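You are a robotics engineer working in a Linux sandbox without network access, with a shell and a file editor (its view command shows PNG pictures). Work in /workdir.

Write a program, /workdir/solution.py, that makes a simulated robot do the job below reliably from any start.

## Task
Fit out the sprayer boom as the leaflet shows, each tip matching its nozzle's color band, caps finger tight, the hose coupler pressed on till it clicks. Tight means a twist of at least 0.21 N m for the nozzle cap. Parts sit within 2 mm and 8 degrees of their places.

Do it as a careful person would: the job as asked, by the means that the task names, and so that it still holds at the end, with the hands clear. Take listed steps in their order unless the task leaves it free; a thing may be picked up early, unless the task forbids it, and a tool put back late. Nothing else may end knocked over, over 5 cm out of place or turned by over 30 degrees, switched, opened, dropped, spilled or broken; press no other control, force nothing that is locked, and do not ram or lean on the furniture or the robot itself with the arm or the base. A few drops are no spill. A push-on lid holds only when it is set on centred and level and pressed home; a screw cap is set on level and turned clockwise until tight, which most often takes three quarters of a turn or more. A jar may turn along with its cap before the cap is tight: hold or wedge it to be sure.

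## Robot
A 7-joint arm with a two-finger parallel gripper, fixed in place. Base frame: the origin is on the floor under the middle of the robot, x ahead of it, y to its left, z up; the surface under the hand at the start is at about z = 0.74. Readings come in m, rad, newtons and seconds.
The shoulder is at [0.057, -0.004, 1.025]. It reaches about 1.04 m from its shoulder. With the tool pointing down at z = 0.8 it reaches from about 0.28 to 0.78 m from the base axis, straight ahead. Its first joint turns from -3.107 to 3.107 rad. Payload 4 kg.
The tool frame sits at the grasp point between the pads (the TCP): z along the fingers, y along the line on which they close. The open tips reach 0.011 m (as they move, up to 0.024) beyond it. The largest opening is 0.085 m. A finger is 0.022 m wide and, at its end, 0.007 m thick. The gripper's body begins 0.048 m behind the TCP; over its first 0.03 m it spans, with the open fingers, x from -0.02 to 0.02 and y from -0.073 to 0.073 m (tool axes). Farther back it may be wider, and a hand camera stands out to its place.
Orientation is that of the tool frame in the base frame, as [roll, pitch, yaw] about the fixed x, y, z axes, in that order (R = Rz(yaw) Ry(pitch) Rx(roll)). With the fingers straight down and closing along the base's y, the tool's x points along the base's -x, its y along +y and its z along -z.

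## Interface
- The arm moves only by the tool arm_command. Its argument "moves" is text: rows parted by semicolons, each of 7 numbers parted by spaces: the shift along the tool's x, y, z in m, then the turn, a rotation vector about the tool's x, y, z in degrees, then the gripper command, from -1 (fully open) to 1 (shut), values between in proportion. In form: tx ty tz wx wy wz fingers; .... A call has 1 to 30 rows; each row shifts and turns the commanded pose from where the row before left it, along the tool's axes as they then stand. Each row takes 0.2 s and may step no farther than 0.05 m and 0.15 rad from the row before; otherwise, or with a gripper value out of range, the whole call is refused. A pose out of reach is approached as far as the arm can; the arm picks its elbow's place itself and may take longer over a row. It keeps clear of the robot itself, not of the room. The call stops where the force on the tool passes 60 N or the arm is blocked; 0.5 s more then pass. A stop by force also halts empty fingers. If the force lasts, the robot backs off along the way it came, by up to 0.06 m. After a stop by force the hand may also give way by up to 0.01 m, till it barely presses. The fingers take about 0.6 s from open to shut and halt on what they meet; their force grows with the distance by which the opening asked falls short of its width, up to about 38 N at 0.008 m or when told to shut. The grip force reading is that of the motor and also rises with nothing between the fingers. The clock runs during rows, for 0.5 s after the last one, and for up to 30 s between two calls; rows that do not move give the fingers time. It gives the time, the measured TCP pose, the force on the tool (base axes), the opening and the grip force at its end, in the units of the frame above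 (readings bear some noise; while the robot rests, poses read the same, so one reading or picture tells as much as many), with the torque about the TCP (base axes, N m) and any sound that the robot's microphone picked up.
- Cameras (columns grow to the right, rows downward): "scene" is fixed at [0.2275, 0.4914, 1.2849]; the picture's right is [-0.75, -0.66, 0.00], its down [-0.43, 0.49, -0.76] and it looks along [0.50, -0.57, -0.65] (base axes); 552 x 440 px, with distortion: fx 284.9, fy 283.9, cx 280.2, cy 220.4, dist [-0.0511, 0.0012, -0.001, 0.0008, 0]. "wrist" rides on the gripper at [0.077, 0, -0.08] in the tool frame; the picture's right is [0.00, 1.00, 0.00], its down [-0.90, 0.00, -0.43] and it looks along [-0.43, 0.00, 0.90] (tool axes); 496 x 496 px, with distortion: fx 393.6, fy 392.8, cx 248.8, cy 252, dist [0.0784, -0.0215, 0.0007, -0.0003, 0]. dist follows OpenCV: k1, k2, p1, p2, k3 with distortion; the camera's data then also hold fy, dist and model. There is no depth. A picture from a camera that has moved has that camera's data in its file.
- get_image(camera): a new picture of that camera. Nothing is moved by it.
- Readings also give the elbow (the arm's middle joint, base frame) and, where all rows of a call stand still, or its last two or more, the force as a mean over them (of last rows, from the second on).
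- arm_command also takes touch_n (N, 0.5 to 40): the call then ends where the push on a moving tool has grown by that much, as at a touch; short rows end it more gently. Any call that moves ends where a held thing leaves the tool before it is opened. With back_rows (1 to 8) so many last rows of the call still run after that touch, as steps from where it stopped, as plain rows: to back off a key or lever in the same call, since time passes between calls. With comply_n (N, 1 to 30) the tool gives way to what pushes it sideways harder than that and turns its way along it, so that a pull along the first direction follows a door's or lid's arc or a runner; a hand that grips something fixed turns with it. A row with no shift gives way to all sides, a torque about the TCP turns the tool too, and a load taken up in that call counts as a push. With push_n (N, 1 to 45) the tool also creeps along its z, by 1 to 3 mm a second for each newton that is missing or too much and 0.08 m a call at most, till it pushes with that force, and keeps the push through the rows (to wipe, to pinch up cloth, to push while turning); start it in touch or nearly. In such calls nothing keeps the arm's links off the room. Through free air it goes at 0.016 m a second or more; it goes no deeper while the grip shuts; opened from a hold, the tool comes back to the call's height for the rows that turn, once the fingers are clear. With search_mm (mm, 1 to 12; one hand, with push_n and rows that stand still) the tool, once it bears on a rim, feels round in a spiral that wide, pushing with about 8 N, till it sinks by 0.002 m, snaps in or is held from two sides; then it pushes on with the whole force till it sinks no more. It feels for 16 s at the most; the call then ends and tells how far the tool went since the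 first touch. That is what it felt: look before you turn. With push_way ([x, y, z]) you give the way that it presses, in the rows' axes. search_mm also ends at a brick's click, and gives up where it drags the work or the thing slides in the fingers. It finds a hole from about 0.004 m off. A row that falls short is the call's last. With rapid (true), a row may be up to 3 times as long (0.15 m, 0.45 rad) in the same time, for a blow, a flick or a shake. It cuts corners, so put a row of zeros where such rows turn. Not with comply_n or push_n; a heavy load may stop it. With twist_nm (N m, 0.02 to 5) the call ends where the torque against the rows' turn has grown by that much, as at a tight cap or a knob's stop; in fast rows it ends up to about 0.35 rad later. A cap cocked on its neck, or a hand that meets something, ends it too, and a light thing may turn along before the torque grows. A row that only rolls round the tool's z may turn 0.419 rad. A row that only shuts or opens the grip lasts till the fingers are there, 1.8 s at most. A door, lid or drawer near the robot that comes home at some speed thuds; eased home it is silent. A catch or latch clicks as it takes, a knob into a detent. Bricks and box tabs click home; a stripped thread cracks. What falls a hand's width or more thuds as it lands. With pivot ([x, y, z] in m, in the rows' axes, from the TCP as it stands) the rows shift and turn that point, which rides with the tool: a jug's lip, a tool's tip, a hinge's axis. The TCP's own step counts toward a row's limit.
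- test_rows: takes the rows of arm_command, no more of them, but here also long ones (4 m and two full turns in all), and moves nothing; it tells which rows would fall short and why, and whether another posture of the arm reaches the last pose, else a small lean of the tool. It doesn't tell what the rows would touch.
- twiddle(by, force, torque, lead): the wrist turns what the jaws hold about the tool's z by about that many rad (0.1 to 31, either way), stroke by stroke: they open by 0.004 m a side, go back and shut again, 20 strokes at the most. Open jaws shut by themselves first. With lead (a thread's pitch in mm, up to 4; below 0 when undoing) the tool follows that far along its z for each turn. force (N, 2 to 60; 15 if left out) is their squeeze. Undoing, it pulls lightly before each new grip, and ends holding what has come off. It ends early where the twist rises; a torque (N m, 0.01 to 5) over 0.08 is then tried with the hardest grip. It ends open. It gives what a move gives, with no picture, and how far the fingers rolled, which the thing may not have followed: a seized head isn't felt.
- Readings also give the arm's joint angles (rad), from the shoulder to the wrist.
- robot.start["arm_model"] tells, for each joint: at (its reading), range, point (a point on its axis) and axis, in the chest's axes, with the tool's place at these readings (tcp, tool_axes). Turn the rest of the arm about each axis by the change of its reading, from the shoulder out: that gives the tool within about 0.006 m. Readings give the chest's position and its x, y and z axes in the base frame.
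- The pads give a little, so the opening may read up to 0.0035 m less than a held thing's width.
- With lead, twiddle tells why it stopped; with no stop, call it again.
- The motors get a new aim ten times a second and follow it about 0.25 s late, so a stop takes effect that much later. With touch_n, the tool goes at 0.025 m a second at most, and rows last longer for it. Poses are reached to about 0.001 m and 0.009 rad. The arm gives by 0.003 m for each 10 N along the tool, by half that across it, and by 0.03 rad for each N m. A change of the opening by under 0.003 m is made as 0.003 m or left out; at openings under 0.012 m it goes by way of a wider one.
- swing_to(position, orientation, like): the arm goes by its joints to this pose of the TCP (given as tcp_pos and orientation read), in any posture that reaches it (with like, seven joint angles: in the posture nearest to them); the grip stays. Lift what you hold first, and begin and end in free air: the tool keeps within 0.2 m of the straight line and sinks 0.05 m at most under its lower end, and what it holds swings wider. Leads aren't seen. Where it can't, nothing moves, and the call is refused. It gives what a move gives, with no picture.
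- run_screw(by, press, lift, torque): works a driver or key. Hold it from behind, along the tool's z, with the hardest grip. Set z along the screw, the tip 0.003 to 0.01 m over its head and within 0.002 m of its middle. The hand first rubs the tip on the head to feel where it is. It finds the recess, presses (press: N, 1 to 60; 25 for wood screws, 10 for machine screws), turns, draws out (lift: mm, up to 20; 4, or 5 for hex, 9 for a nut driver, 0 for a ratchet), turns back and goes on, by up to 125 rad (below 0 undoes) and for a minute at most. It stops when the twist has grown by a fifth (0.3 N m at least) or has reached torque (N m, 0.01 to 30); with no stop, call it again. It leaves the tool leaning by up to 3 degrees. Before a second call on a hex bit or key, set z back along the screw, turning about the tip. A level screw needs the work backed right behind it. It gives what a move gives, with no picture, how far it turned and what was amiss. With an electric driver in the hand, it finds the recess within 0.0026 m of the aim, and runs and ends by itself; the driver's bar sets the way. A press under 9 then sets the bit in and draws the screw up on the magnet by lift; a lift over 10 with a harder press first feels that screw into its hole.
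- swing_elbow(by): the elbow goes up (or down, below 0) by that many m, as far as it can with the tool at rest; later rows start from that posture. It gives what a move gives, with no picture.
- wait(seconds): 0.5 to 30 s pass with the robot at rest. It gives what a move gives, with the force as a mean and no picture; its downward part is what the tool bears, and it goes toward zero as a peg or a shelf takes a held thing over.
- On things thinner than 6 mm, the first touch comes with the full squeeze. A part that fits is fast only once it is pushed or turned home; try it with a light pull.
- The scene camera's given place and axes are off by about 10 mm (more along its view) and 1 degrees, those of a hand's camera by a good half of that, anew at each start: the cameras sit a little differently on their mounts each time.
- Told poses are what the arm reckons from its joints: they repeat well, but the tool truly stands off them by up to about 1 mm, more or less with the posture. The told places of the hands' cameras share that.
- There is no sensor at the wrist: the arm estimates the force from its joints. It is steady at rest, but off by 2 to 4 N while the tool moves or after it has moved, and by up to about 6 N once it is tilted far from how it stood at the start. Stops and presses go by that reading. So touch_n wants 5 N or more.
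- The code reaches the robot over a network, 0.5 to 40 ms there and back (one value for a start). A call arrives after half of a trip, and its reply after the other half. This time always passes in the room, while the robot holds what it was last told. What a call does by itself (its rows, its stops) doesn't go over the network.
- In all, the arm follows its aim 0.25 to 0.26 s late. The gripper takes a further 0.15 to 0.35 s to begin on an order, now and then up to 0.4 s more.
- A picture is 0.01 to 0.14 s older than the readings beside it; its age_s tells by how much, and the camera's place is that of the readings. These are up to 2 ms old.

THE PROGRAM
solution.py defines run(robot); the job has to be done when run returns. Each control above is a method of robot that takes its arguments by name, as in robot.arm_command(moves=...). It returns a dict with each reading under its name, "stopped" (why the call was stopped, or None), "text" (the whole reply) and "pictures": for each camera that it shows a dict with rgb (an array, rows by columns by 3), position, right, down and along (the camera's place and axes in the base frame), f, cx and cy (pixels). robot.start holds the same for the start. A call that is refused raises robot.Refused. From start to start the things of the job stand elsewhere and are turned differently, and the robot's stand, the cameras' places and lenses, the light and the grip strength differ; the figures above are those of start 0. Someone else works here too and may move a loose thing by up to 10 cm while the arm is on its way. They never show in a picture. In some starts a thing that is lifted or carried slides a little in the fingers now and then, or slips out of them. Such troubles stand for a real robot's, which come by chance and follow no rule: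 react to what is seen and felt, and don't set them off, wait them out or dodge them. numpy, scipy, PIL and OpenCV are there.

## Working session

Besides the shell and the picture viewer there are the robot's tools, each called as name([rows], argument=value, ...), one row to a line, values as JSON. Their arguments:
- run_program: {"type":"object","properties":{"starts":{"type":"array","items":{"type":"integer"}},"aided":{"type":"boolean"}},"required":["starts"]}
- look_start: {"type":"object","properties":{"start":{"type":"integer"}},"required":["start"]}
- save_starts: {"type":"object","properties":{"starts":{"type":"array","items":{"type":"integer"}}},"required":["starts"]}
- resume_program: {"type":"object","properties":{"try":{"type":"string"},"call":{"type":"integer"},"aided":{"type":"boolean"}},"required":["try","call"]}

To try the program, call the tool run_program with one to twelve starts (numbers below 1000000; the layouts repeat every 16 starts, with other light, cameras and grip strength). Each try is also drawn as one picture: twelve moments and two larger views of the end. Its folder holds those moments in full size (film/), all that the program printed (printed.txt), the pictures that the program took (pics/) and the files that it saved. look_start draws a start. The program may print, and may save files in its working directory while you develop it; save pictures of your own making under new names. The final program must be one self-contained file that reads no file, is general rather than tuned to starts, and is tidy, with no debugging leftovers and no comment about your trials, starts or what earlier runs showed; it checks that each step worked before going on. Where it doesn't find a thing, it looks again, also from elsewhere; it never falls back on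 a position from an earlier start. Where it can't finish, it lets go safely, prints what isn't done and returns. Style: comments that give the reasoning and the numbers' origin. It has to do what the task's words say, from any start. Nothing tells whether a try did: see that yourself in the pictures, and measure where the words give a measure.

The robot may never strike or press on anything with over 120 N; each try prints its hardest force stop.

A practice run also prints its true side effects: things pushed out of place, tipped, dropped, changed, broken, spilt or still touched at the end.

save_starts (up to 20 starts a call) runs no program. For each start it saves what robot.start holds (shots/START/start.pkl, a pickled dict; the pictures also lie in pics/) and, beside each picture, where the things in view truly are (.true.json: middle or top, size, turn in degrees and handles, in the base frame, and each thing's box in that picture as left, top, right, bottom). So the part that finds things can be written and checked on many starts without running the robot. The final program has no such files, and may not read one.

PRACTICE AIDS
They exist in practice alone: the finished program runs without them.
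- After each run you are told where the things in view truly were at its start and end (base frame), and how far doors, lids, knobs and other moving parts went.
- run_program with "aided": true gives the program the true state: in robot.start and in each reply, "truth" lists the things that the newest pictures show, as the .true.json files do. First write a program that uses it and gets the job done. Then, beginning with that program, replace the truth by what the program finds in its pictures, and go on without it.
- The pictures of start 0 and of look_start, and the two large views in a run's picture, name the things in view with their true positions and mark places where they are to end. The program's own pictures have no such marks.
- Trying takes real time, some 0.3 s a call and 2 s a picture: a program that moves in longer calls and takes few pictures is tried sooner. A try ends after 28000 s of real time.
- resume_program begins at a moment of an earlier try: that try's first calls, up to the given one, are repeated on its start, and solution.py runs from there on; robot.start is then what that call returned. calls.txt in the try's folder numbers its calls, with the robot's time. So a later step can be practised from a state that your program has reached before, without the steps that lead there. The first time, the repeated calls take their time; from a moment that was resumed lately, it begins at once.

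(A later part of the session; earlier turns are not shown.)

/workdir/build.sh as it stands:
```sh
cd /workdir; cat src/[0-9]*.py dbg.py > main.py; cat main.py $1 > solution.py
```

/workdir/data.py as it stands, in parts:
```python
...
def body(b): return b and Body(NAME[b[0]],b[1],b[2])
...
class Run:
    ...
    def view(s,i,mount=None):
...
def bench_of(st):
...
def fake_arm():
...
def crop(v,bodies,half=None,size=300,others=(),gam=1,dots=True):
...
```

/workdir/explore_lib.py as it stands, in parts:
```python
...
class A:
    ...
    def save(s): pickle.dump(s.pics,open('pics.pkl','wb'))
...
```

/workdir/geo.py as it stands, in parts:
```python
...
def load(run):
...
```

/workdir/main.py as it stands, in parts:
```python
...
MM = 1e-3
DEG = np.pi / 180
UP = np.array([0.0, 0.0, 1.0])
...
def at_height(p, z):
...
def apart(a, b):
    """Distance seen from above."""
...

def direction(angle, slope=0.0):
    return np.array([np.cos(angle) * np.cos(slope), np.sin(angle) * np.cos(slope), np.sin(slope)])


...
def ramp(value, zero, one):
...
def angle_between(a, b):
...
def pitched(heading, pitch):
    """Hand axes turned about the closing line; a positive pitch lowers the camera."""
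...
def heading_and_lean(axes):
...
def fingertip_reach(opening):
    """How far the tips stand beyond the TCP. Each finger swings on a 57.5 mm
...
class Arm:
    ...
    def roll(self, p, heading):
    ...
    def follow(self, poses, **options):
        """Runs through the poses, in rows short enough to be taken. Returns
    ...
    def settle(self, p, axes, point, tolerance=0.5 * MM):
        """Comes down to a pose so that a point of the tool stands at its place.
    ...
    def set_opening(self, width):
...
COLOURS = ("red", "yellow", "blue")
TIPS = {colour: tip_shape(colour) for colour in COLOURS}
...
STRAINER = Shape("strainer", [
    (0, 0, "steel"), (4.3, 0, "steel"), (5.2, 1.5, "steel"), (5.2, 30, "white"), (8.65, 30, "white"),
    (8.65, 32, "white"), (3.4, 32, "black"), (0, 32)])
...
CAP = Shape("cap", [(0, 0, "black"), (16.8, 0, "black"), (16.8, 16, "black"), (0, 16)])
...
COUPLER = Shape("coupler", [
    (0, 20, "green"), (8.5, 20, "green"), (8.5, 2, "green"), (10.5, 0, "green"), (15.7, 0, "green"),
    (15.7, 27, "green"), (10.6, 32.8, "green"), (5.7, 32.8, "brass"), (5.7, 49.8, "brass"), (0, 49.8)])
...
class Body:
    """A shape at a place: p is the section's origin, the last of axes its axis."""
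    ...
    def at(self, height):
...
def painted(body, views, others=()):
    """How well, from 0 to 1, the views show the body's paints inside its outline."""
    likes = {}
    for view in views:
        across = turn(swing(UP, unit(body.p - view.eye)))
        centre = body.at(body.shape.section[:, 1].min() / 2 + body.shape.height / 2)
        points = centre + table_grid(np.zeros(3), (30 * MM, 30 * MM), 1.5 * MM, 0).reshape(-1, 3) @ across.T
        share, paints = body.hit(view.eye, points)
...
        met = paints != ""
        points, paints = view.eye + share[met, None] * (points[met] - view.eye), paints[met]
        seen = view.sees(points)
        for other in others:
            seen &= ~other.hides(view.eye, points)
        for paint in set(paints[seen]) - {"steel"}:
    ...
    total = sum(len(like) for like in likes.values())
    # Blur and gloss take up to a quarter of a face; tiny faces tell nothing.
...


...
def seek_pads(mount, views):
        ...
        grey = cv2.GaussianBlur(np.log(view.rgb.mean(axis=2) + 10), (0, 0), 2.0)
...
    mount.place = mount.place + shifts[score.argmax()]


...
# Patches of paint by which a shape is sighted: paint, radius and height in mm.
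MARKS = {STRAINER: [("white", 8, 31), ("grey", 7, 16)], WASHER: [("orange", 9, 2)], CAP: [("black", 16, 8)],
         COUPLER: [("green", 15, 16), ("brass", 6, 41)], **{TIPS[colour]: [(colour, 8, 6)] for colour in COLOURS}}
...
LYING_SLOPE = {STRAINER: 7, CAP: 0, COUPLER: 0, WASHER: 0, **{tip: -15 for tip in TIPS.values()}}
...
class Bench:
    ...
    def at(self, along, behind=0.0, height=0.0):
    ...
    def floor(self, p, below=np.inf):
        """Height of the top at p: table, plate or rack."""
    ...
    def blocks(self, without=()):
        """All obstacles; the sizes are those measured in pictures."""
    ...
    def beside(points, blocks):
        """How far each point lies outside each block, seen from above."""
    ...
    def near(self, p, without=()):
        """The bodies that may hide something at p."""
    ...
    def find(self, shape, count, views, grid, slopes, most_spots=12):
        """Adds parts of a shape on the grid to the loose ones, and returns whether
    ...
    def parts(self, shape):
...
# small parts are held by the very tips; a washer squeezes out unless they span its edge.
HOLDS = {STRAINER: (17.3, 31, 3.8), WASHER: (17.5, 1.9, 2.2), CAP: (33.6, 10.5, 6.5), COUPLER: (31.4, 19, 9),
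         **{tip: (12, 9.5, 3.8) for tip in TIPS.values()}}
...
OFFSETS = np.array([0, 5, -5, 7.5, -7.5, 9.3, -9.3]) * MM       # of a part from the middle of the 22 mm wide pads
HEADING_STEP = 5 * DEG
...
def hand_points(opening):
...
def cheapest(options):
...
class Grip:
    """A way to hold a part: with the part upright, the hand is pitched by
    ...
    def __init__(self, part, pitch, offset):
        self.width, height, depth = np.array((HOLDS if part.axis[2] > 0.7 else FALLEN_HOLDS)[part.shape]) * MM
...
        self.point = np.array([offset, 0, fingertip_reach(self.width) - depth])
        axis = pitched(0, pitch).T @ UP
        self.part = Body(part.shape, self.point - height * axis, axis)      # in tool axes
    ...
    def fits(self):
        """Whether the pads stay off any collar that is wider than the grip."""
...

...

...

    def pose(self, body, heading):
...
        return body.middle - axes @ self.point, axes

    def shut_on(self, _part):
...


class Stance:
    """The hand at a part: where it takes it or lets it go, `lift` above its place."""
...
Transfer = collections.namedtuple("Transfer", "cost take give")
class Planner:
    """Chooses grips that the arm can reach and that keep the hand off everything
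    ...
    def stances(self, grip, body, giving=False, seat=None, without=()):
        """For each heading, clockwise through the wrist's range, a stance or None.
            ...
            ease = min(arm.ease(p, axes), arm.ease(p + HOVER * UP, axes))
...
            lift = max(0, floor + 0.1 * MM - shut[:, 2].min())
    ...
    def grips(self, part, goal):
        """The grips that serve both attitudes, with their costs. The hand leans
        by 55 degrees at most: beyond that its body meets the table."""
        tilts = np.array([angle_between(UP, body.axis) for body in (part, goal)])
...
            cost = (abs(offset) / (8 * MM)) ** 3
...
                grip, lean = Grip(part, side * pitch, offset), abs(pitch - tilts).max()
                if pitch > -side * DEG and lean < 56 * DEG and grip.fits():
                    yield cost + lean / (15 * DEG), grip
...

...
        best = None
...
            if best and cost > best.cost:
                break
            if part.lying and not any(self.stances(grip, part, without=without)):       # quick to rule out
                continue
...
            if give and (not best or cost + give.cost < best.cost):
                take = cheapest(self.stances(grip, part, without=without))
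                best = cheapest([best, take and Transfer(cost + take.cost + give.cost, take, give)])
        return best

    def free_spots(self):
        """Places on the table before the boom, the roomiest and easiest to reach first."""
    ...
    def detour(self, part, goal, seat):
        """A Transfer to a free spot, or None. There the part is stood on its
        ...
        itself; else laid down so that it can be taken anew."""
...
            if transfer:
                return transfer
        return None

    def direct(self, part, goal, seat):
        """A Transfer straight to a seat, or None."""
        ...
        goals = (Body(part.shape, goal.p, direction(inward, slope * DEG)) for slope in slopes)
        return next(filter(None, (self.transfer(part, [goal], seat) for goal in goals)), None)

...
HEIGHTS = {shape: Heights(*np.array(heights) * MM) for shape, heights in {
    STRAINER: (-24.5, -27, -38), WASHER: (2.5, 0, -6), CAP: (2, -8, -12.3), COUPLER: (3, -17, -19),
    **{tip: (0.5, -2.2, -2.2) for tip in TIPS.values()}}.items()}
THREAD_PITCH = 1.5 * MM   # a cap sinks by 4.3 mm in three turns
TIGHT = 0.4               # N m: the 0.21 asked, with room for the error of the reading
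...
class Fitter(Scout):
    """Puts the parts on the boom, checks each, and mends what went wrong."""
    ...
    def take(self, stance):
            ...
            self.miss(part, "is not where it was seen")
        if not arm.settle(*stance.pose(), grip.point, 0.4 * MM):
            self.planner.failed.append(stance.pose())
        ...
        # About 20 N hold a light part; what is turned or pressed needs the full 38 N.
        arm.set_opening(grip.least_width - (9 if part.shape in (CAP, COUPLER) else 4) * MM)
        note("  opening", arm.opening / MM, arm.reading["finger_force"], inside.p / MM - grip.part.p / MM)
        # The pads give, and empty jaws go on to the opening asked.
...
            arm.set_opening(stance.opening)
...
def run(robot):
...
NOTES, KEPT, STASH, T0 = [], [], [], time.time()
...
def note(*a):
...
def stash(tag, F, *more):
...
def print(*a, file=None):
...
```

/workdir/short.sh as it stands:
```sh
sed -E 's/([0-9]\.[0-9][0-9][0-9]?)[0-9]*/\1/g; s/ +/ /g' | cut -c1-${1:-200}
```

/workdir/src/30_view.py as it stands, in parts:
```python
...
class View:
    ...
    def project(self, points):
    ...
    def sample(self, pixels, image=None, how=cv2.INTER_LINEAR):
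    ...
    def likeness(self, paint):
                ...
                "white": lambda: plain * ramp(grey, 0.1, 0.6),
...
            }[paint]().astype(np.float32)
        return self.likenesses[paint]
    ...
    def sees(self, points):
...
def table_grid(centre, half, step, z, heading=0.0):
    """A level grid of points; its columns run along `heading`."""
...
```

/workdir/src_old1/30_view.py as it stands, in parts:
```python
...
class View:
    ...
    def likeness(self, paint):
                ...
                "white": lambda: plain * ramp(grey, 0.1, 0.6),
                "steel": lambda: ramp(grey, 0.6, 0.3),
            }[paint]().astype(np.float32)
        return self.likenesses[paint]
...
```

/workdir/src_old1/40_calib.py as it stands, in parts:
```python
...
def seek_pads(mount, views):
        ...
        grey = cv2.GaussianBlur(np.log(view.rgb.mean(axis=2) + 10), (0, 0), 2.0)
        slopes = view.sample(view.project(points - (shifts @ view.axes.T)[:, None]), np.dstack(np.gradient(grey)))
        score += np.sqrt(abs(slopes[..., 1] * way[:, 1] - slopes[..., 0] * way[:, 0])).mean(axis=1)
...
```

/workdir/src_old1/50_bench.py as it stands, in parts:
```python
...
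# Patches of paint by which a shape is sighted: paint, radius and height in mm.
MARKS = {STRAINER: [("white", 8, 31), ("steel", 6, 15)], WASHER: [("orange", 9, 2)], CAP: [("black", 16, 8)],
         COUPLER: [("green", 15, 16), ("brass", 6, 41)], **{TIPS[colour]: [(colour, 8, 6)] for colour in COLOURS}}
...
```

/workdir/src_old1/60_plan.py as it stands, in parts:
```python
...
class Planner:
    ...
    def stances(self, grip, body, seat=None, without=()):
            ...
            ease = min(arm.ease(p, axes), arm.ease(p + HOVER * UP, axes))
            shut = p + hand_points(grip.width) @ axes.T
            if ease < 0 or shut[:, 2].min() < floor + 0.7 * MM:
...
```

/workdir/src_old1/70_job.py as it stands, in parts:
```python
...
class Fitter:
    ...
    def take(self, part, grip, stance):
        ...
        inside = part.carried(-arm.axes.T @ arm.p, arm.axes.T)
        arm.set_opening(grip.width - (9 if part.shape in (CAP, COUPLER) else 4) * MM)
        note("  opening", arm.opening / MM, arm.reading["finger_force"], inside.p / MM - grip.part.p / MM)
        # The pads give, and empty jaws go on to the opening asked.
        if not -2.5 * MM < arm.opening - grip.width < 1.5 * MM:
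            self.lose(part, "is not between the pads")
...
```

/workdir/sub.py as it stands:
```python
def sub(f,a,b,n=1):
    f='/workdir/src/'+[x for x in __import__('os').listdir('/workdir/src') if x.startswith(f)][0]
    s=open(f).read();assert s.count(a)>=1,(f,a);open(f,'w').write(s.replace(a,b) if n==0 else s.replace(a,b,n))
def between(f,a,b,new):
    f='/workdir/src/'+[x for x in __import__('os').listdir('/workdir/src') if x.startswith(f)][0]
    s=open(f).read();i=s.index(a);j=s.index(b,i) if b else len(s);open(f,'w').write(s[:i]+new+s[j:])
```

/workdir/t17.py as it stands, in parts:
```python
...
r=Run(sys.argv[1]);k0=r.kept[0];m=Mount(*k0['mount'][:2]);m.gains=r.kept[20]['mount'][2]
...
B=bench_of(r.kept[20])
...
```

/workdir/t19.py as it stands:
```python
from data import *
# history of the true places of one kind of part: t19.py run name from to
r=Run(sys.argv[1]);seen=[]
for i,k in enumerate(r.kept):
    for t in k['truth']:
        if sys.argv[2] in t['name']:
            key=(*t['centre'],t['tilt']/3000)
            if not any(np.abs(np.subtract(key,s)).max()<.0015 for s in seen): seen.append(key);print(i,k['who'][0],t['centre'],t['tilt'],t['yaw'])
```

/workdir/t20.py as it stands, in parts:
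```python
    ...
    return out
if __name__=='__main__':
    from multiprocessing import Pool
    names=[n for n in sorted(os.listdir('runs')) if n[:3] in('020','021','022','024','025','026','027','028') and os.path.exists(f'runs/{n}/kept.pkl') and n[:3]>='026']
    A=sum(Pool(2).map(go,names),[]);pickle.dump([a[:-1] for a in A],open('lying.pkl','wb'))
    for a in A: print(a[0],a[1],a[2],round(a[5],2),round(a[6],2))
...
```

View /workdir/v/a.png

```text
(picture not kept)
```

```bash
cd /workdir && python - <<'E'
from sub import *
sub('30','''                "steel": lambda: ramp(grey, 0.6, 0.3),
''','''                "grey": lambda: plain * ramp(grey, 0.05, 0.15),
''')
sub('37','''        met = paints != ""
''','''        if body.shape is STRAINER and body.lying:
            # On edge its collar takes the colour of the wood, while the mesh shows plain grey.
            paints = np.where(paints == "steel", "grey", "")
        met = paints != ""
''')
sub('50','("steel", 6, 15)','("grey", 7, 16)')
between('40','''        slopes = view.sample(''','''    mount.place = mount.place + shifts''','''        gradient = np.dstack(np.gradient(grey))
        for point, (right, down) in zip(points, way):
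            score += np.sqrt(abs(view.sample(view.project(point - shifts @ view.axes.T), gradient) @ [-right, down]))
''')
sub('60','WASHER: (17.5, 1.9, 1.7)','WASHER: (17.5, 1.9, 2.2)')
sub('60','''        self.point = np.array([offset, 0, fingertip_reach(self.width) - depth])
        axis = pitched(0, pitch).T @ UP''','''        self.least_width = self.width
        self.point = np.array([offset, 0, fingertip_reach(self.width) - depth])
        axis = pitched(0, pitch).T @ UP''')
between('60','class EndGrip:','class Stance:','''class RoughGrip:
    """Holds a lying part askew or by its ends, where there is no room for a
    proper grip. It may turn between the pads, so it is only laid down elsewhere."""

    def __init__(self, part, pitch, offset, skew):
        length, radius = part.shape.height, part.shape.radius
        self.width = round(length * abs(np.sin(skew)) + 2 * radius * abs(np.cos(skew)), 4)
        self.least_width, self.pitch, self.skew = min(length, radius), pitch, skew
        self.point = np.array([offset, 0, fingertip_reach(self.least_width) - radius / 2])
        axis = pitched(skew, pitch)[0]
        self.part = Body(part.shape, self.point - length / 2 * axis, axis)

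    def pose(self, body, heading):
        axes = pitched(heading + self.skew, self.pitch)
        return body.middle - axes @ self.point, axes

    def shut_on(self, _part):
        """Laying the part down needs no more exact place."""


''')
between('60','''        tilts = np.array([angle_between(UP, body.axis) for body in (part, goal)])''','''    def free_spots''','''        tilts = np.array([angle_between(UP, body.axis) for body in (part, goal)])
        for offset in OFFSETS:
            cost = (abs(offset) / (8 * MM)) ** 3
            for pitch, side in itertools.product(tilts.mean() + np.arange(-55, 56, 5) * DEG, (-1, 1)):
                grip, lean = Grip(part, side * pitch, offset), abs(pitch - tilts).max()
                if pitch > -side * DEG and lean < 56 * DEG and grip.fits():
                    yield cost + lean / (15 * DEG), grip
            if part.lying and abs(goal.axis[2]) < 0.3:
                for pitch, skew in itertools.product(np.arange(-40, 41, 10) * DEG, np.arange(0, 180, 15) * DEG):
                    yield 2 + cost + abs(pitch) / (15 * DEG) + abs(np.sin(2 * skew)), RoughGrip(part, pitch, offset, skew)

    def transfer(self, part, goals, seat=None, without=()):
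        """The easiest Transfer of a part to one of some goals of the same slope, or None."""
        best = None
        for cost, grip in sorted(self.grips(part, goals[0]), key=lambda entry: entry[0]) if goals else ():
            if best and cost > best.cost:
                break
            if part.lying and not any(self.stances(grip, part, without=without)):       # quick to rule out
                continue
            give = cheapest(stance for goal in goals for stance in self.stances(grip, goal, True, seat, [part, *without]))
            if give and (not best or cost + give.cost < best.cost):
                take = cheapest(self.stances(grip, part, without=without))
                best = cheapest([best, take and Transfer(cost + take.cost + give.cost, take, give)])
        return best

''')
between('60','''        slopes = [90] + [65] *''','''    def direct''','''        for slope in [90] + [65] * (part.shape not in (STRAINER, COUPLER)) + [LYING_SLOPE[part.shape]]:
            rests = [rest for spot in self.free_spots() for rest in self.rests(part.shape, spot, slope)]
            if slope < 45 and part.shape in (STRAINER, COUPLER):
                onward = filter(None, (self.transfer(rest, [goal], seat, [part]) for rest in rests))
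                rests = [transfer.take.body for transfer in sorted(onward, key=lambda transfer: transfer.cost)[:6]]
            transfer = self.transfer(part, rests)
            if transfer:
                return transfer
        return None

''')
sub('60','(self.transfer(part, goal, seat) for goal in goals)','(self.transfer(part, [goal], seat) for goal in goals)')
sub('60','shut = p + hand_points(grip.width) @ axes.T','shut = p + hand_points(grip.least_width) @ axes.T')
sub('70','arm.set_opening(grip.width - (9 if','arm.set_opening(grip.least_width - (9 if')
sub('70','if not -2.5 * MM < arm.opening - grip.width < 1.5 * MM:','if not grip.least_width - 2.5 * MM < arm.opening < grip.width + 1.5 * MM:')
sub('70','arm.settle(*stance.pose(), grip.point):','arm.settle(*stance.pose(), grip.point, 0.4 * MM):')
E
sh build.sh; OMP_NUM_THREADS=1 python t17.py 028_start19 | sed -n '3,5p;$p'
cat > t21.py <<'E'
from data import *
def go(a):
    name,i,c,p,ax,_,_=a;r=Run(name);B=bench_of(r.kept[i]);V=[r.view(j) for j in range(i-2,i+1)];b=Body(STRAINER,p,ax);w=[v for v in V if v.sees(c[None])[0]]
    B.loose=[x for x in B.loose if apart(x.middle,c)>.015];pa=[round(float(painted(b,[v],B.near(c))),2) for v in w];t=time.time();del NOTES[:]
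    n=len(B.loose);B.find(STRAINER,9,V,table_grid(c+[.03,.03,0],(.16,.16),3*MM,B.table),[90,-90,7])
    return name,i,pa,[(round(np.linalg.norm(x.middle-c)*1e3,1),round(angle_between(x.axis,ax)/DEG)) for x in B.loose[n:]],sorted([float(s.split(']')[1].split()[0]) for s in NOTES])[-3:],round(time.time()-t)
if __name__=='__main__':
    from multiprocessing import Pool
    for o in Pool(2).map(go,pickle.load(open('lying.pkl','rb'))): print(*[str(x).replace('np.float64','') for x in o])
E
OMP_NUM_THREADS=1 python t21.py
```

```text
seek_pads 1.9s now 19 peak 28 MB 
[ 71.35  -0.89 -79.09]
pads 0.2s now 19 peak 19 MB 0.9930555555555556
416.484
027_start1 24 [0.82, 0.87, 0.94] [((1.6), 7)] [0.429, 0.464, 0.8] 6
027_start1 84 [1.0, 1.0, 1.0] [((1.1), 2)] [0.549, 0.603, 0.867] 6
027_start1 101 [1.0, 1.0, 1.0] [((0.7), 1)] [0.048, 0.618, 0.875] 2
027_start1 105 [1.0, 1.0, 1.0] [((0.6), 2)] [0.619, 0.667, 0.862] 2
027_start10 24 [1.0, 1.0, 1.0] [((1.3), 1)] [0.265, 0.267, 0.816] 4
027_start10 31 [1.0, 1.0, 1.0] [((110.9), 42), ((1.3), 3)] [0.682, 0.718, 1.0] 8
027_start10 44 [1.0, 1.0, 1.0] [((1.8), 10)] [0.683, 0.683, 0.706] 3
027_start10 72 [1.0, 1.0] [((1.3), 1)] [0.425, 0.484, 0.835] 7
027_start11 137 [1.0, 1.0, 1.0] [((1.7), 2)] [0.557, 0.557, 0.586] 8
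027_start11 156 [1.0, 1.0] [((0.8), 3)] [0.424, 0.454, 0.797] 3
027_start11 243 [1.0, 1.0, 0.57] [] [0.374, 0.398, 0.405] 5
027_start11 289 [1.0, 1.0] [] [0.38, 0.411, 0.449] 2
027_start13 24 [1.0, 1.0, 0.95] [((0.9), 1)] [0.0, 0.0, 0.764] 5
028_start23 38 [1.0, 0.98, 0.85] [((0.5), 1)] [0.395, 0.538, 0.844] 5
028_start26 38 [1.0, 1.0, 1.0] [((0.4), 1)] [0.403, 0.405, 0.844] 5
```

```bash
cd /workdir && OMP_NUM_THREADS=1 python - <<'E'
from data import *
ims=[]
for k in (5,8):
    name,i,c,p,ax,_,_=pickle.load(open('lying.pkl','rb'))[k];r=Run(name);B=bench_of(r.kept[i]);V=[r.view(j) for j in range(i-2,i+1)]
    B.loose=[x for x in B.loose if apart(x.middle,c)>.015];n=len(B.loose);del NOTES[:];B.find(STRAINER,9,V,table_grid(c+[.03,.03,0],(.16,.16),3*MM,B.table),[90,-90,7])
    print([s for s in NOTES if float(s.split(']')[1].split()[0])>.5],c)
    ims+=[np.hstack([crop(v,[x],size=260) for v in V]) for x in B.loose[n:]]
Image.fromarray(np.vstack(ims)).save('v/a.png')
E
```

```text
['find strainer [0.52 0.23 0.74] 0.718 [ 0.64 -0.75  0.17]', 'find strainer [0.51 0.25 0.75] 0.574 [-0.56  0.83  0.05]', 'find strainer [0.51 0.25 0.74] 0.662 [ 0.64 -0.75  0.15]', 'find strainer [0.52 0.23 0.74] 0.682 [ 0.65 -0.74  0.19]', 'find strainer [0.6  0.18 0.77] 1.000 [-0.04 -0.98  0.21]'] [0.51 0.24 0.75]
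['find strainer [ 0.67 -0.05  0.75] 0.586 [-0.54  0.83  0.17]', 'find strainer [ 0.68 -0.06  0.75] 0.557 [-0.55  0.82  0.13]', 'find strainer [ 0.67 -0.05  0.75] 0.557 [-0.55  0.82  0.13]', 'find strainer [0.81 0.03 0.75] 0.507 [ 0.95 -0.3   0.11]'] [ 0.67 -0.06  0.75]
```

View /workdir/v/a.png

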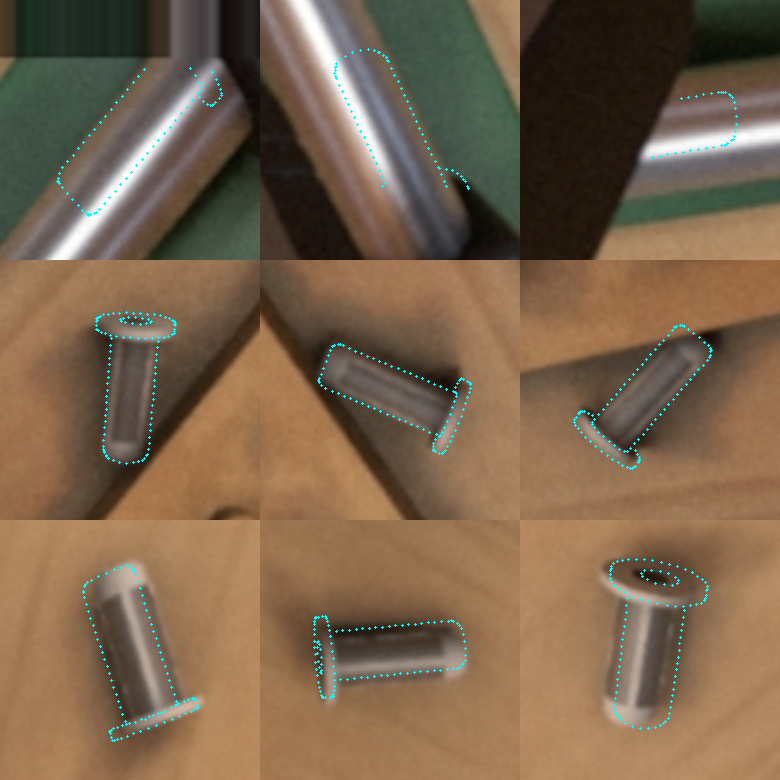

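```bash
cd /workdir && python - <<'E'
from sub import *
between('37','''    total = sum(len(like) for like in likes.values())''',None,'''    # Blur and gloss take up to a quarter of a face; tiny faces tell nothing.
    least = max(0.15 * sum(len(like) for like in likes.values()), 25)
    return min([ramp(np.mean(like), 0, 0.75) for like in likes.values() if len(like) > least], default=0.0)
''')
E
sh build.sh; OMP_NUM_THREADS=1 python t21.py | sed -n '6,9p'
cat > t22.py <<'E'
from data import *
arm=fake_arm()
RUNS=[n for n in sorted(os.listdir('runs')) if n[:3] in('026','028') and len(pickle.load(open(f'runs/{n}/kept.pkl','rb'))[1])]
RUNS=list({int(n.split('start')[1])%16:n for n in RUNS}.values())
def case(k,shape=STRAINER):
    rng=np.random.default_rng(k);r=Run(RUNS[k%len(RUNS)]);B=bench_of(r.stash[0]);old=B.parts(shape)[rng.integers(len(B.parts(shape)))];B.loose.remove(old)
    col=COLOURS[rng.integers(3)];seat=B.nozzles[col]
    if col!='red': B.fitted+=[Body(s,B.nozzles['red'].at(HEIGHTS[s].home)) for s in (TIPS['red'],CAP)]
    while 1:
        c=at_height(old.p,B.table)+rng.uniform(.03,.12)*direction(rng.uniform(0,7));ax=direction(rng.uniform(0,7),7*DEG);b=Body(shape,c-.016*ax,ax);fl=B.floor(c);b.p[2]+=fl-b.bottom
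        bl=B.blocks();pts=np.array([b.at(h) for h in (0,.016,.032)])
        if B.beside(pts,bl[bl[:,6]>fl+MM]).min()>.008 and all(B.floor(p)==fl for p in pts) and apart(c,arm.shoulder)<.85: break
    B.loose.append(b);return r,B,Planner(arm,B,r.mount),b,seat,Body(shape,seat.at(-.027))
def go(k):
    r,B,P,b,seat,goal=case(k);t=time.time();d=P.direct(b,goal,seat);e=(not d or d.take.cost>3) and P.detour(b,goal,seat)
    F=np.stack([direction(B.heading),B.outward,UP],1)
    return k,r.dir[5:],((b.middle-B.middle)@F*1e3).round(),(b.axis@F).round(1),d and round(d.cost,1),e and (type(e.take.grip).__name__,round(float(e.take.cost),1)),round(time.time()-t)
if __name__=='__main__':
    from multiprocessing import Pool
    A=Pool(2).map(go,range(int(sys.argv[1])),1)
    print('direct',sum(bool(a[4]) for a in A),'detour',collections.Counter(a[5][0] for a in A if a[5] and not a[4]),'time',np.percentile([a[-1] for a in A],[50,90,100]))
    for a in A:
        if not a[4] and not a[5]: print(*a)
E
OMP_NUM_THREADS=1 timeout 560 python t22.py 60
```

```text
027_start10 31 [1.0, 1.0, 1.0] [((1.3), 3)] [0.662, 0.682, 0.718] 8
027_start10 44 [1.0, 1.0, 1.0] [((1.8), 10)] [0.683, 0.683, 0.706] 3
027_start10 72 [1.0, 1.0] [((1.3), 1)] [0.425, 0.484, 0.835] 8
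027_start11 137 [1.0, 1.0, 1.0] [((1.7), 2)] [0.557, 0.557, 0.586] 9
direct 25 detour Counter({'Grip': 19, 'RoughGrip': 16}) time [23.  27.1 30. ]
```

```bash
cd /workdir && for d in runs/02[068]_*; do grep "^  turns\|^  stroke" $d/log.txt | awk -v d=$d '$1=="stroke"{if(f)print d, s; s=$2" "$3":"; f=0; p=0} $1=="turns"{s=s" "substr($2,1,4)($3>0?"*":""); if(p==1&&$3==0)f=1; p=$3} END{if(f)print d,s}'; done; cat runs/028_*/log.txt | grep "^  turns" | awk '{if ($3==2) printf "%.3f ", $2-p; p=$2}'; echo; cat runs/028_*/log.txt | grep "STOP" | sed -E 's/row [0-9]+//; s/;.*//' | sort | uniq -c;  cat runs/028_*/log.txt | grep -B1 "eased" | sh short.sh 100 | grep press
```

```text
runs/020_start1 -28.000 21: 0.13* 0.40 0.68 0.96 1.11* 1.39 1.44* 1.72 2.00 2.27 2.55 2.83 3.01* 3.02*
runs/020_start3 -28.000 25: 0.29* 0.62 0.81* 1.14 1.48 1.72* 2.06 2.39 2.72 2.94* 3.11*
runs/026_start15 -10.000 27: 0.36 0.71* 1.07 1.43 1.79 2.15 2.51 2.87 3.06* 3.31*
runs/028_start27 -28.000 21: 0.27 0.55 0.83 1.11 1.38 1.58* 1.86 2.13 2.41 2.69 2.96 3.08* 3.17*
runs/028_start29 -10.000 35: 0.47 0.94 1.41 1.88 2.20* 2.67 3.11* 3.25*
0.033 0.017 0.160 0.137 0.109 0.089 0.061 0.063 0.125 0.221 0.179 0.186 0.155 0.121 0.011 0.202 0.165 0.020 0.007 0.090 0.160 0.142 0.114 0.109 0.022 0.148 0.160 0.146 
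      4   STOP stopped in : the force on the tool changed by as much as was asked
      1   STOP stopped in : the force on the tool passed its limit at 117 N (the readings are from after the stop)
      1   STOP stopped in : the held thing left the tool
     58   STOP stopped in : the torque grew by the amount asked
 press [ 1.131 -0.400 0.713] [-2. 7.8 24.9] snap
 press [-0.211 -0.270 0.824 ] [-7.9 2.2 31.6] snap
 press [ 0.577 -1.323 0.352] [-4.7 -0.5 35. ] snap
 press [0.116 0.130 1.334] [-3.8 -0.8 33.4] snap
 press [ 0.795 -0.735 0.400] [-7.3 2.5 34.5] snap
 press [0.265 0.033 0.77 ] [-5.9 2.3 21.1] snap
 press [2.896 1.498 2.506] [-4.3 0.2 31.7] snap
 press [-0.906 0.210 0.289] [-0.1 8. 27.4] snap
 press [ 0.422 -0.789 0.572] [-8. -1.1 33.3] snap
```

```bash
cd /workdir && cat > exp_cap.py <<'E'

def twist(self, run):
    arm, cap = self.arm, run[0].body
    start, opening = arm.roll(cap.p, heading_and_lean(arm.axes)[0]), arm.width
    arm.set_opening(run[0].grip.width - 12 * MM); m0 = np.array(arm.reading["moment"]); o0 = arm.opening
    arm.follow([stance.pose((stance.heading - run[0].heading) / (2 * np.pi) * THREAD_PITCH - MM) for stance in run], twist_nm=TIGHT)
    stopped = "torque" in (arm.reading["stopped"] or ""); m1 = np.array(arm.reading["moment"]); f1 = arm.force; o1 = arm.opening; h = arm.reading.get("heard")
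    angle = start - arm.roll(cap.p, heading_and_lean(arm.axes)[0])
    arm.set_opening(opening); m2 = np.array(arm.reading["moment"]); f2 = arm.force
    spring = start - arm.roll(cap.p, heading_and_lean(arm.axes)[0]) - angle
    true = (m1 - m2 + np.cross(arm.p - cap.p, f1 - f2))[2]
    cap.p[2] -= angle / (2 * np.pi) * THREAD_PITCH * (self.n < 2)
    arm.follow([stance.pose() for stance in run[min(int(abs(angle) / HEADING_STEP), len(run) - 1)::-1]])
    t = [t for t in self.robot.get_image(camera="wrist")["truth"] if t["name"] == "nozzle cap" and apart(np.array(t["centre"]), cap.p) < .01]
    y = t[0]["yaw"] if t else np.nan
    note("CAP", "hand", round(angle / DEG), "cap", np.round((self.y - y + 20) % 360 - 20), "z", t and t[0]["centre"][2], "stop" if stopped else "-", "mz", m0[2], m1[2], m2[2], "net", true, "spring", spring / DEG, "open", o0 / MM, o1 / MM, h)
    self.y = y
    self.n = (self.n + 1) * stopped
    return angle / (2 * np.pi), stopped and self.n > 3
Fitter.twist = twist; Fitter.y = 0; Fitter.n = 0
_t = Fitter.tighten
def tighten(self, step):
    _t(self, step); self.steps = []
Fitter.tighten = tighten
E
sh build.sh exp_cap.py
```

```text
(no output)
```

run_program(starts=[17,19,25,29], aided=true)

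```text
start 17: the program ran to its end; ended at 422 s after 190 calls; force stops 0; side effects: none; picture: runs/034_start17/film.png
truly, at the start (base frame, m): nozzle strainer middle [0.495, -0.494, 0.756], turned 14.0 degrees; nozzle cap middle [0.4, -0.48, 0.748], turned 161.0 degrees; nozzle cap middle [0.01, -0.566, 0.748], turned -151.0 degrees; nozzle cap middle [0.148, -0.5, 0.748], turned -55.0 degrees; hose coupler middle [0.239, -0.611, 0.755], turned 27.0 degrees
truly, at the end (base frame, m): red spray tip middle [0.44, -0.69, 0.834], turned 59.0 degrees; nozzle cap middle [0.4, -0.48, 0.748], turned 161.0 degrees; nozzle cap middle [0.01, -0.566, 0.748], turned -151.0 degrees; nozzle cap middle [0.44, -0.69, 0.824], turned -118.0 degrees; hose coupler middle [0.239, -0.611, 0.755], turned 27.0 degrees; nozzle rack middle [0.422, -0.554, 0.756], turned 178.0 degrees; leaflet middle [0.333, -0.897, 0.873], turned 177.0 degrees

start 19: the program ran to its end; ended at 832 s after 419 calls; force stops 0; side effects: none; picture: runs/034_start19/film.png
truly, at the start (base frame, m): nozzle strainer middle [0.719, 0.443, 0.756], turned 19.0 degrees; red spray tip middle [0.634, 0.133, 0.748], turned -163.0 degrees; nozzle strainer middle [0.626, 0.2, 0.756], turned 107.0 degrees; yellow spray tip middle [0.517, 0.254, 0.748], turned 151.0 degrees; nozzle strainer middle [0.543, 0.419, 0.756], turned 114.0 degrees; blue spray tip middle [0.537, 0.012, 0.748], turned -98.0 degrees; nozzle cap middle [0.581, 0.066, 0.748], turned 178.0 degrees; nozzle cap middle [0.554, -0.097, 0.748], turned -163.0 degrees; nozzle cap middle [0.579, 0.13, 0.748], turned -128.0 degrees; hose coupler middle [0.65, -0.162, 0.755], turned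 173.0 degrees
truly, at the end (base frame, m): nozzle strainer middle [0.719, 0.443, 0.756], turned 19.0 degrees; yellow spray tip middle [0.517, 0.254, 0.748], turned 151.0 degrees; nozzle strainer middle [0.543, 0.419, 0.756], turned 114.0 degrees; nozzle cap middle [0.621, -0.05, 0.748], turned 158.0 degrees; nozzle cap middle [0.74, 0.34, 0.824], turned 147.0 degrees; nozzle cap middle [0.579, 0.13, 0.748], turned -128.0 degrees; hose coupler middle [0.65, -0.162, 0.755], turned 173.0 degrees; nozzle rack middle [0.648, 0.358, 0.756], turned -96.0 degrees

start 25: the program ran to its end; ended at 904 s after 442 calls; force stops 0; side effects: none; picture: runs/034_start25/film.png
truly, at the start (base frame, m): nozzle strainer middle [0.523, 0.491, 0.756], turned 141.0 degrees; sealing washer middle [0.464, 0.361, 0.769], turned -89.0 degrees; red spray tip middle [0.362, 0.079, 0.748], turned -131.0 degrees; nozzle strainer middle [0.489, 0.137, 0.756], turned -76.0 degrees; sealing washer middle [0.465, 0.321, 0.769], turned -89.0 degrees; yellow spray tip middle [0.525, 0.353, 0.748], turned 170.0 degrees; nozzle strainer middle [0.388, 0.451, 0.756], turned 52.0 degrees; sealing washer middle [0.465, 0.281, 0.769], turned -89.0 degrees; blue spray tip middle [0.659, 0.232, 0.748], turned -44.0 degrees; nozzle cap middle [0.448, 0.089, 0.748], turned -68.0 degrees; nozzle cap middle [0.458, 0.001, 0.748], turned -31.0 degrees; nozzle cap middle [0.379, 0.002, 0.748], turned 90.0 degrees; hose coupler middle [0.356, 0.317, 0.755], turned -95.0 degrees; nozzle rack middle [0.464, 0.381, 0.756], turned -89.0 degrees
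truly, at the end (base frame, m): nozzle strainer middle [0.523, 0.491, 0.756], turned 141.0 degrees; red spray tip middle [0.59, 0.39, 0.834], turned -117.0 degrees; sealing washer middle [0.465, 0.321, 0.769], turned -89.0 degrees; yellow spray tip middle [0.525, 0.353, 0.748], turned 170.0 degrees; nozzle strainer middle [0.388, 0.451, 0.756], turned 52.0 degrees; sealing washer middle [0.465, 0.281, 0.769], turned -89.0 degrees; blue spray tip middle [0.659, 0.232, 0.748], turned -44.0 degrees; nozzle cap middle [0.59, 0.39, 0.824], turned -99.0 degrees; nozzle cap middle [0.458, 0.001, 0.748], turned -31.0 degrees; nozzle cap middle [0.455, 0.164, 0.748], turned 118.0 degrees; hose coupler middle [0.356, 0.317, 0.755], turned -95.0 degrees; nozzle rack middle [0.464, 0.381, 0.756], turned -89.0 degrees

start 29: the program ran to its end; ended at 979 s after 499 calls; force stops 0; side effects: sb seal0 on the floor; picture: runs/034_start29/film.png
truly, at the start (base frame, m): nozzle strainer middle [0.446, 0.415, 0.756], turned 168.0 degrees; sealing washer middle [0.57, 0.25, 0.769], turned -90.0 degrees; red spray tip middle [0.576, 0.116, 0.748], turned -145.0 degrees; nozzle strainer middle [0.768, 0.157, 0.756], turned -27.0 degrees; sealing washer middle [0.57, 0.21, 0.769], turned -90.0 degrees; yellow spray tip middle [0.465, 0.191, 0.748], turned -83.0 degrees; nozzle strainer middle [0.666, 0.421, 0.756], turned -131.0 degrees; sealing washer middle [0.57, 0.17, 0.769], turned -90.0 degrees; blue spray tip middle [0.594, 0.024, 0.748], turned 32.0 degrees; nozzle cap middle [0.634, 0.214, 0.748], turned -163.0 degrees; nozzle cap middle [0.605, -0.03, 0.748], turned -164.0 degrees; nozzle cap middle [0.533, -0.035, 0.748], turned -172.0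 degrees; hose coupler middle [0.624, -0.173, 0.755], turned -94.0 degrees
truly, at the end (base frame, m): nozzle strainer middle [0.446, 0.415, 0.756], turned 168.0 degrees; red spray tip middle [0.69, 0.29, 0.834], turned 179.0 degrees; nozzle strainer middle [0.768, 0.157, 0.756], turned -27.0 degrees; nozzle cap middle [0.69, 0.29, 0.824], turned 143.0 degrees; nozzle rack middle [0.57, 0.27, 0.756], turned -90.0 degrees
```

```bash
cd /workdir && sh lg.sh $(ls runs | grep ^034); for s in 17 19 25 29; do echo $s; grep "^CAP" runs/034_start$s/log.txt | awk '{a[NR]=$0} /stop/{if(!f&&NR>5)f=NR} END{print a[2]; for(i=f-1;i<=f+5;i++)print a[i]}' | sh short.sh 130 | sed -E 's/([0-9]\.[0-9][0-9])[0-9]/\1/g'; done; python t19.py 034_start29 washer;  grep -A16 "washer on the red" runs/034_start29/log.txt | sh short.sh 170 | head -24
```

```text
== 034_start17
str>r-25 was>r-25 tip>r-25 cap>r-20 DONE 

== 034_start19
str>r-20 was>r-15 tip>r-15 cap>r-20 !askew cap>r-20 !noseat !askew 2x!UNSEEN PRINT Giving up, since UNSEEN.  

== 034_start25
str>r0 was>r0 tip>r0 cap>r0 !notin cap>r0 !noseat cap>r0 !slid cap>r0 !noseat 2x!UNSEEN PRINT Giving up, since UNSEEN.  

== 034_start29
str>r-10 was>r-5 !notin was>r-5 tip>r-5 cap>r-5 !askew cap>r-5 !noseat !askew 2x!UNSEEN PRINT Giving up, since UNSEEN.  

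17
CAP hand 100 cap 101.00 z 0.82 - mz -0.05 0.14 0.10 net 0.04 spring 0.00 open 32.70 32.70 None
CAP hand 100 cap 99.00 z 0.82 - mz 0.28 0.13 0.08 net 0.05 spring -0.27 open 32.70 32.70 None
CAP hand 89 cap 89.00 z 0.82 stop mz 0.10 0.28 0.26 net 0.02 spring 0.00 open 32.70 32.70 None
CAP hand 59 cap 41.00 z 0.82 stop mz 0.11 0.12 0.03 net 0.08 spring -0.08 open 32.70 32.10 None
CAP hand 30 cap 31.00 z 0.82 stop mz -0.04 0.00 0.29 net -0.29 spring -0.58 open 32.10 32.10 None
CAP hand 1 cap 2.00 z 0.82 stop mz 0.10 -0.20 0.16 net -0.35 spring -0.63 open 32.10 32.10 None
CAP hand 2 cap 1.00 z 0.82 stop mz 0.26 -0.07 0.15 net -0.22 spring -0.64 open 32.10 32.10 None

19
CAP hand 120 cap 120.00 z 0.82 - mz 0.01 -0.07 -0.08 net 0.01 spring 0.00 open 32.90 32.90 None
CAP hand 120 cap 121.00 z 0.82 - mz 0.05 -0.03 -0.06 net 0.04 spring 0.11 open 32.90 32.90 None
CAP hand 56 cap 54.00 z 0.82 stop mz -0.04 -0.15 -0.08 net -0.07 spring -0.63 open 32.90 32.90 None
CAP hand 25 cap 24.00 z 0.82 stop mz -0.15 -0.18 0.10 net -0.28 spring -0.57 open 32.90 32.90 None
CAP hand 15 cap 5.00 z 0.82 stop mz 0.10 -0.24 0.07 net -0.30 spring -0.57 open 32.90 31.80 None



25
CAP hand 310 cap 312.00 z 0.82 - mz 0.01 -0.05 -0.13 net 0.08 spring 0.11 open 32.60 32.60 None


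CAP hand 310 cap -9.00 z 0.82 - mz 0.00 0.13 -0.05 net 0.18 spring 0.00 open 32.60 32.60 None
CAP hand 310 cap 312.00 z 0.82 - mz 0.01 -0.05 -0.13 net 0.08 spring 0.11 open 32.60 32.60 None
CAP hand 310 cap 310.00 z 0.82 - mz 0.03 0.03 -0.05 net 0.08 spring 0.00 open 32.00 32.00 None
CAP hand 216 cap 207.00 z 0.82 stop mz -0.10 -0.06 0.08 net -0.14 spring -0.28 open 32.60 32.00 None
CAP hand 7 cap 0.00 z 0.82 stop mz 0.00 -0.16 0.03 net -0.19 spring -0.11 open 32.30 32.00 None
29
CAP hand 170 cap 170.00 z 0.82 - mz -0.14 0.15 0.10 net 0.05 spring -0.11 open 32.90 32.90 None
CAP hand 170 cap 169.00 z 0.82 - mz 0.06 0.09 0.22 net -0.12 spring 0.08 open 32.90 32.90 None
CAP hand 104 cap 104.00 z 0.82 stop mz 0.07 0.05 0.16 net -0.11 spring 0.00 open 32.00 32.00 None
CAP hand 49 cap 38.00 z 0.82 stop mz 0.07 -0.07 0.07 net -0.13 spring -0.51 open 32.90 32.00 None
CAP hand 2 cap 2.00 z 0.82 stop mz -0.02 -0.04 0.11 net -0.15 spring -0.57 open 32.90 32.90 None



0 look [0.57, 0.25, 0.769] 0 -90.0
0 look [0.57, 0.21, 0.769] 0 -90.0
0 look [0.57, 0.17, 0.769] 0 -90.0
25 set_on [0.69, 0.29, 0.881] 2 -116.0
26 check_seated [0.208, -1.466, 0.009] 90 96.0
27 look [0.322, -2.492, 0.009] 90 -84.0
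65 check_seated [0.69, 0.291, 0.824] 0 -116.0
the washer on the red nozzle cost 0.853 pitch -5 off 0.000 [0.570 0.250 0.766] 0.044 0.476 lift 0.971
 relocate 24 washer 0.927 [-0.200 0.038 0. ]
 settle 2 [-0.265 -0.090 0.108]
 opening 17.300 15.100 [-0.221 -0.147 -0.127]
 held 0.976 [-0.326 -0.034 0. ]
 relocate 25 red nozzle 0.779 [ 0.050 -0.070 0. ]
 settle 2 [-0.241 0.000 -0.077]
 set True [ 0.272 -0.041 0.68 ] [0.1 0.2 2.8]
 sits 26 1 0.000 [0. 0. 0.]
 sits 29 3 0.000 [0. 0. 0.]
 settle 1 [ 0.256 0.150 -0.268 ]
 fish 0.000
 painted 0.000
TROUBLE the washer is not in its nozzle
PRINT Trying again, since the washer is not in its nozzle.
find washer [0.56 0.187 0.745] 0.000 None
find washer [0.591 0.143 0.779] 0.104 [0.385 0.919 0.077]
--
the washer on the red nozzle cost 0.861 pitch -5 off 0.000 [0.570 0.210 0.766] 0.053 0.476 lift 0.971
 relocate 63 washer 0.909 [-0.498 0.038 0. ]
 settle 1 [-0.008 -0.124 0.400]
 opening 17.700 15.000 [-0.069 0.064 -0.408]
 held 0.902 [-0.463 -0.018 0. ]
 relocate 64 red nozzle 0.718 [-0.023 -0.142 0. ]
```

```bash
cd /workdir && awk '{printf "%s:%.1f%s ", $1, $2-p, ($4=="get_image"?"I":""); p=$2}' runs/034_start29/calls.txt | tr ' ' '\n' | sed -n 45,95p | tr '\n' ' '; echo; grep -h -A7 "^the washer" runs/0{18,20,28,34}_*/log.txt | grep -c "^the washer"; for d in runs/0{18,20,28,34}_*; do awk -v d=$d '/^the washer/{w=1; s=$0; sub(/.*pitch/,"",s); sub(/off.*lift/,"lift",s)} /^the [^w]/{w=0} w&&/opening/{o=$0} w&&/^  set /{e=$0} w&&/^  (sits|seated)/{ if ($4<0.5) print d, s, o, e, $0; w=0}' $d/log.txt; done | sh short.sh 220; cat > solution.py <<'E'
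def run(robot):
    s = robot.start
    print(s["t"], s["tcp_pos"], s["opening"], s["finger_force"], s["contact_force"], s.get("heard"))
    for k in range(2):
        r = robot.get_image(camera="wrist")
        print(r["t"], [(t["centre"], t["tilt"]) for t in r["truth"] if t["name"] == "sealing washer"][:1])
        robot.wait(seconds=0.5)
E
```

```text
45:0.0I 46:29.1 47:0.0I 48:3.5 49:1.5 50:1.5 51:1.5 52:1.3 53:1.7 54:2.6 55:0.0I 56:3.2 57:1.5 58:1.6 59:1.9 60:1.1 61:1.7 62:1.7 63:0.1I 64:5.4 65:0.0I 66:3.4 67:1.5 68:1.5 69:1.3 70:1.7 71:2.8 72:0.0I 73:3.2 74:1.5 75:1.6 76:1.9 77:1.3 78:1.7 79:1.8 80:0.0I 81:5.6 82:0.0I 83:5.1 84:0.1I 85:5.1 86:0.0I 87:5.3 88:3.1 89:1.5 90:1.5 91:1.3 92:1.8 93:4.9 94:0.0I 95:5.4 
34
runs/034_start29 -5 lift 0.971 opening 17.300 15.100 [-0.221 -0.147 -0.127] set True [ 0.272 -0.041 0.68 ] [0.1 0.2 2.8] sits 26 1 0.000 [0. 0. 0.]
```

resume_program(try="034_start29", call=78, aided=true)

```text
start 29: the program crashed; ended at 163 s after 1 calls; force stops 0; side effects: sb seal0 on the floor; picture: runs/035_start29/film.png
truly, at the start (base frame, m): nozzle strainer middle [0.446, 0.415, 0.756], turned 168.0 degrees; sealing washer middle [0.57, 0.25, 0.769], turned -90.0 degrees; red spray tip middle [0.576, 0.116, 0.748], turned -145.0 degrees; nozzle strainer middle [0.768, 0.157, 0.756], turned -27.0 degrees; sealing washer middle [0.57, 0.21, 0.769], turned -90.0 degrees; yellow spray tip middle [0.465, 0.191, 0.748], turned -83.0 degrees; nozzle strainer middle [0.666, 0.421, 0.756], turned -131.0 degrees; sealing washer middle [0.57, 0.17, 0.769], turned -90.0 degrees; blue spray tip middle [0.594, 0.024, 0.748], turned 32.0 degrees; nozzle cap middle [0.634, 0.214, 0.748], turned -163.0 degrees; nozzle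 cap middle [0.605, -0.03, 0.748], turned -164.0 degrees; nozzle cap middle [0.533, -0.035, 0.748], turned -172.0 degrees; hose coupler middle [0.624, -0.173, 0.755], turned -94.0 degrees
truly, at the end (base frame, m): nozzle strainer middle [0.446, 0.415, 0.756], turned 168.0 degrees; red spray tip middle [0.576, 0.116, 0.748], turned -145.0 degrees; nozzle strainer middle [0.768, 0.157, 0.756], turned -27.0 degrees; sealing washer middle [0.57, 0.21, 0.769], turned -90.0 degrees; yellow spray tip middle [0.465, 0.191, 0.748], turned -83.0 degrees; nozzle strainer middle [0.69, 0.291, 0.806], turned -152.0 degrees; sealing washer middle [0.57, 0.17, 0.769], turned -90.0 degrees; blue spray tip middle [0.594, 0.024, 0.748], turned 32.0 degrees; nozzle cap middle [0.634, 0.214, 0.748], turned -163.0 degrees; nozzle cap middle [0.605, -0.03, 0.748], turned -164.0 degrees; nozzle cap middle [0.533, -0.035, 0.748], turned -172.0 degrees; hose coupler middle [0.624, -0.173, 0.755], turned -94.0 degrees; nozzle rack middle [0.57, 0.27, 0.756], turned -90.0 degrees; leaflet middle [0.91, 0.113, 0.873], turned -89.0 degrees
163.4 [0.6887, 0.2896, 0.9018] 0.0297 0.1 [1.5, 0.8, 0.0] thud, thud
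Traceback (most recent call last):
  File "solution.py", line 6, in run
    print(r["t"], [(t["centre"], t["tilt"]) for t in r["truth"] if t["name"] == "sealing washer"][:1])
          ~^^^^^
KeyError: 't'
```

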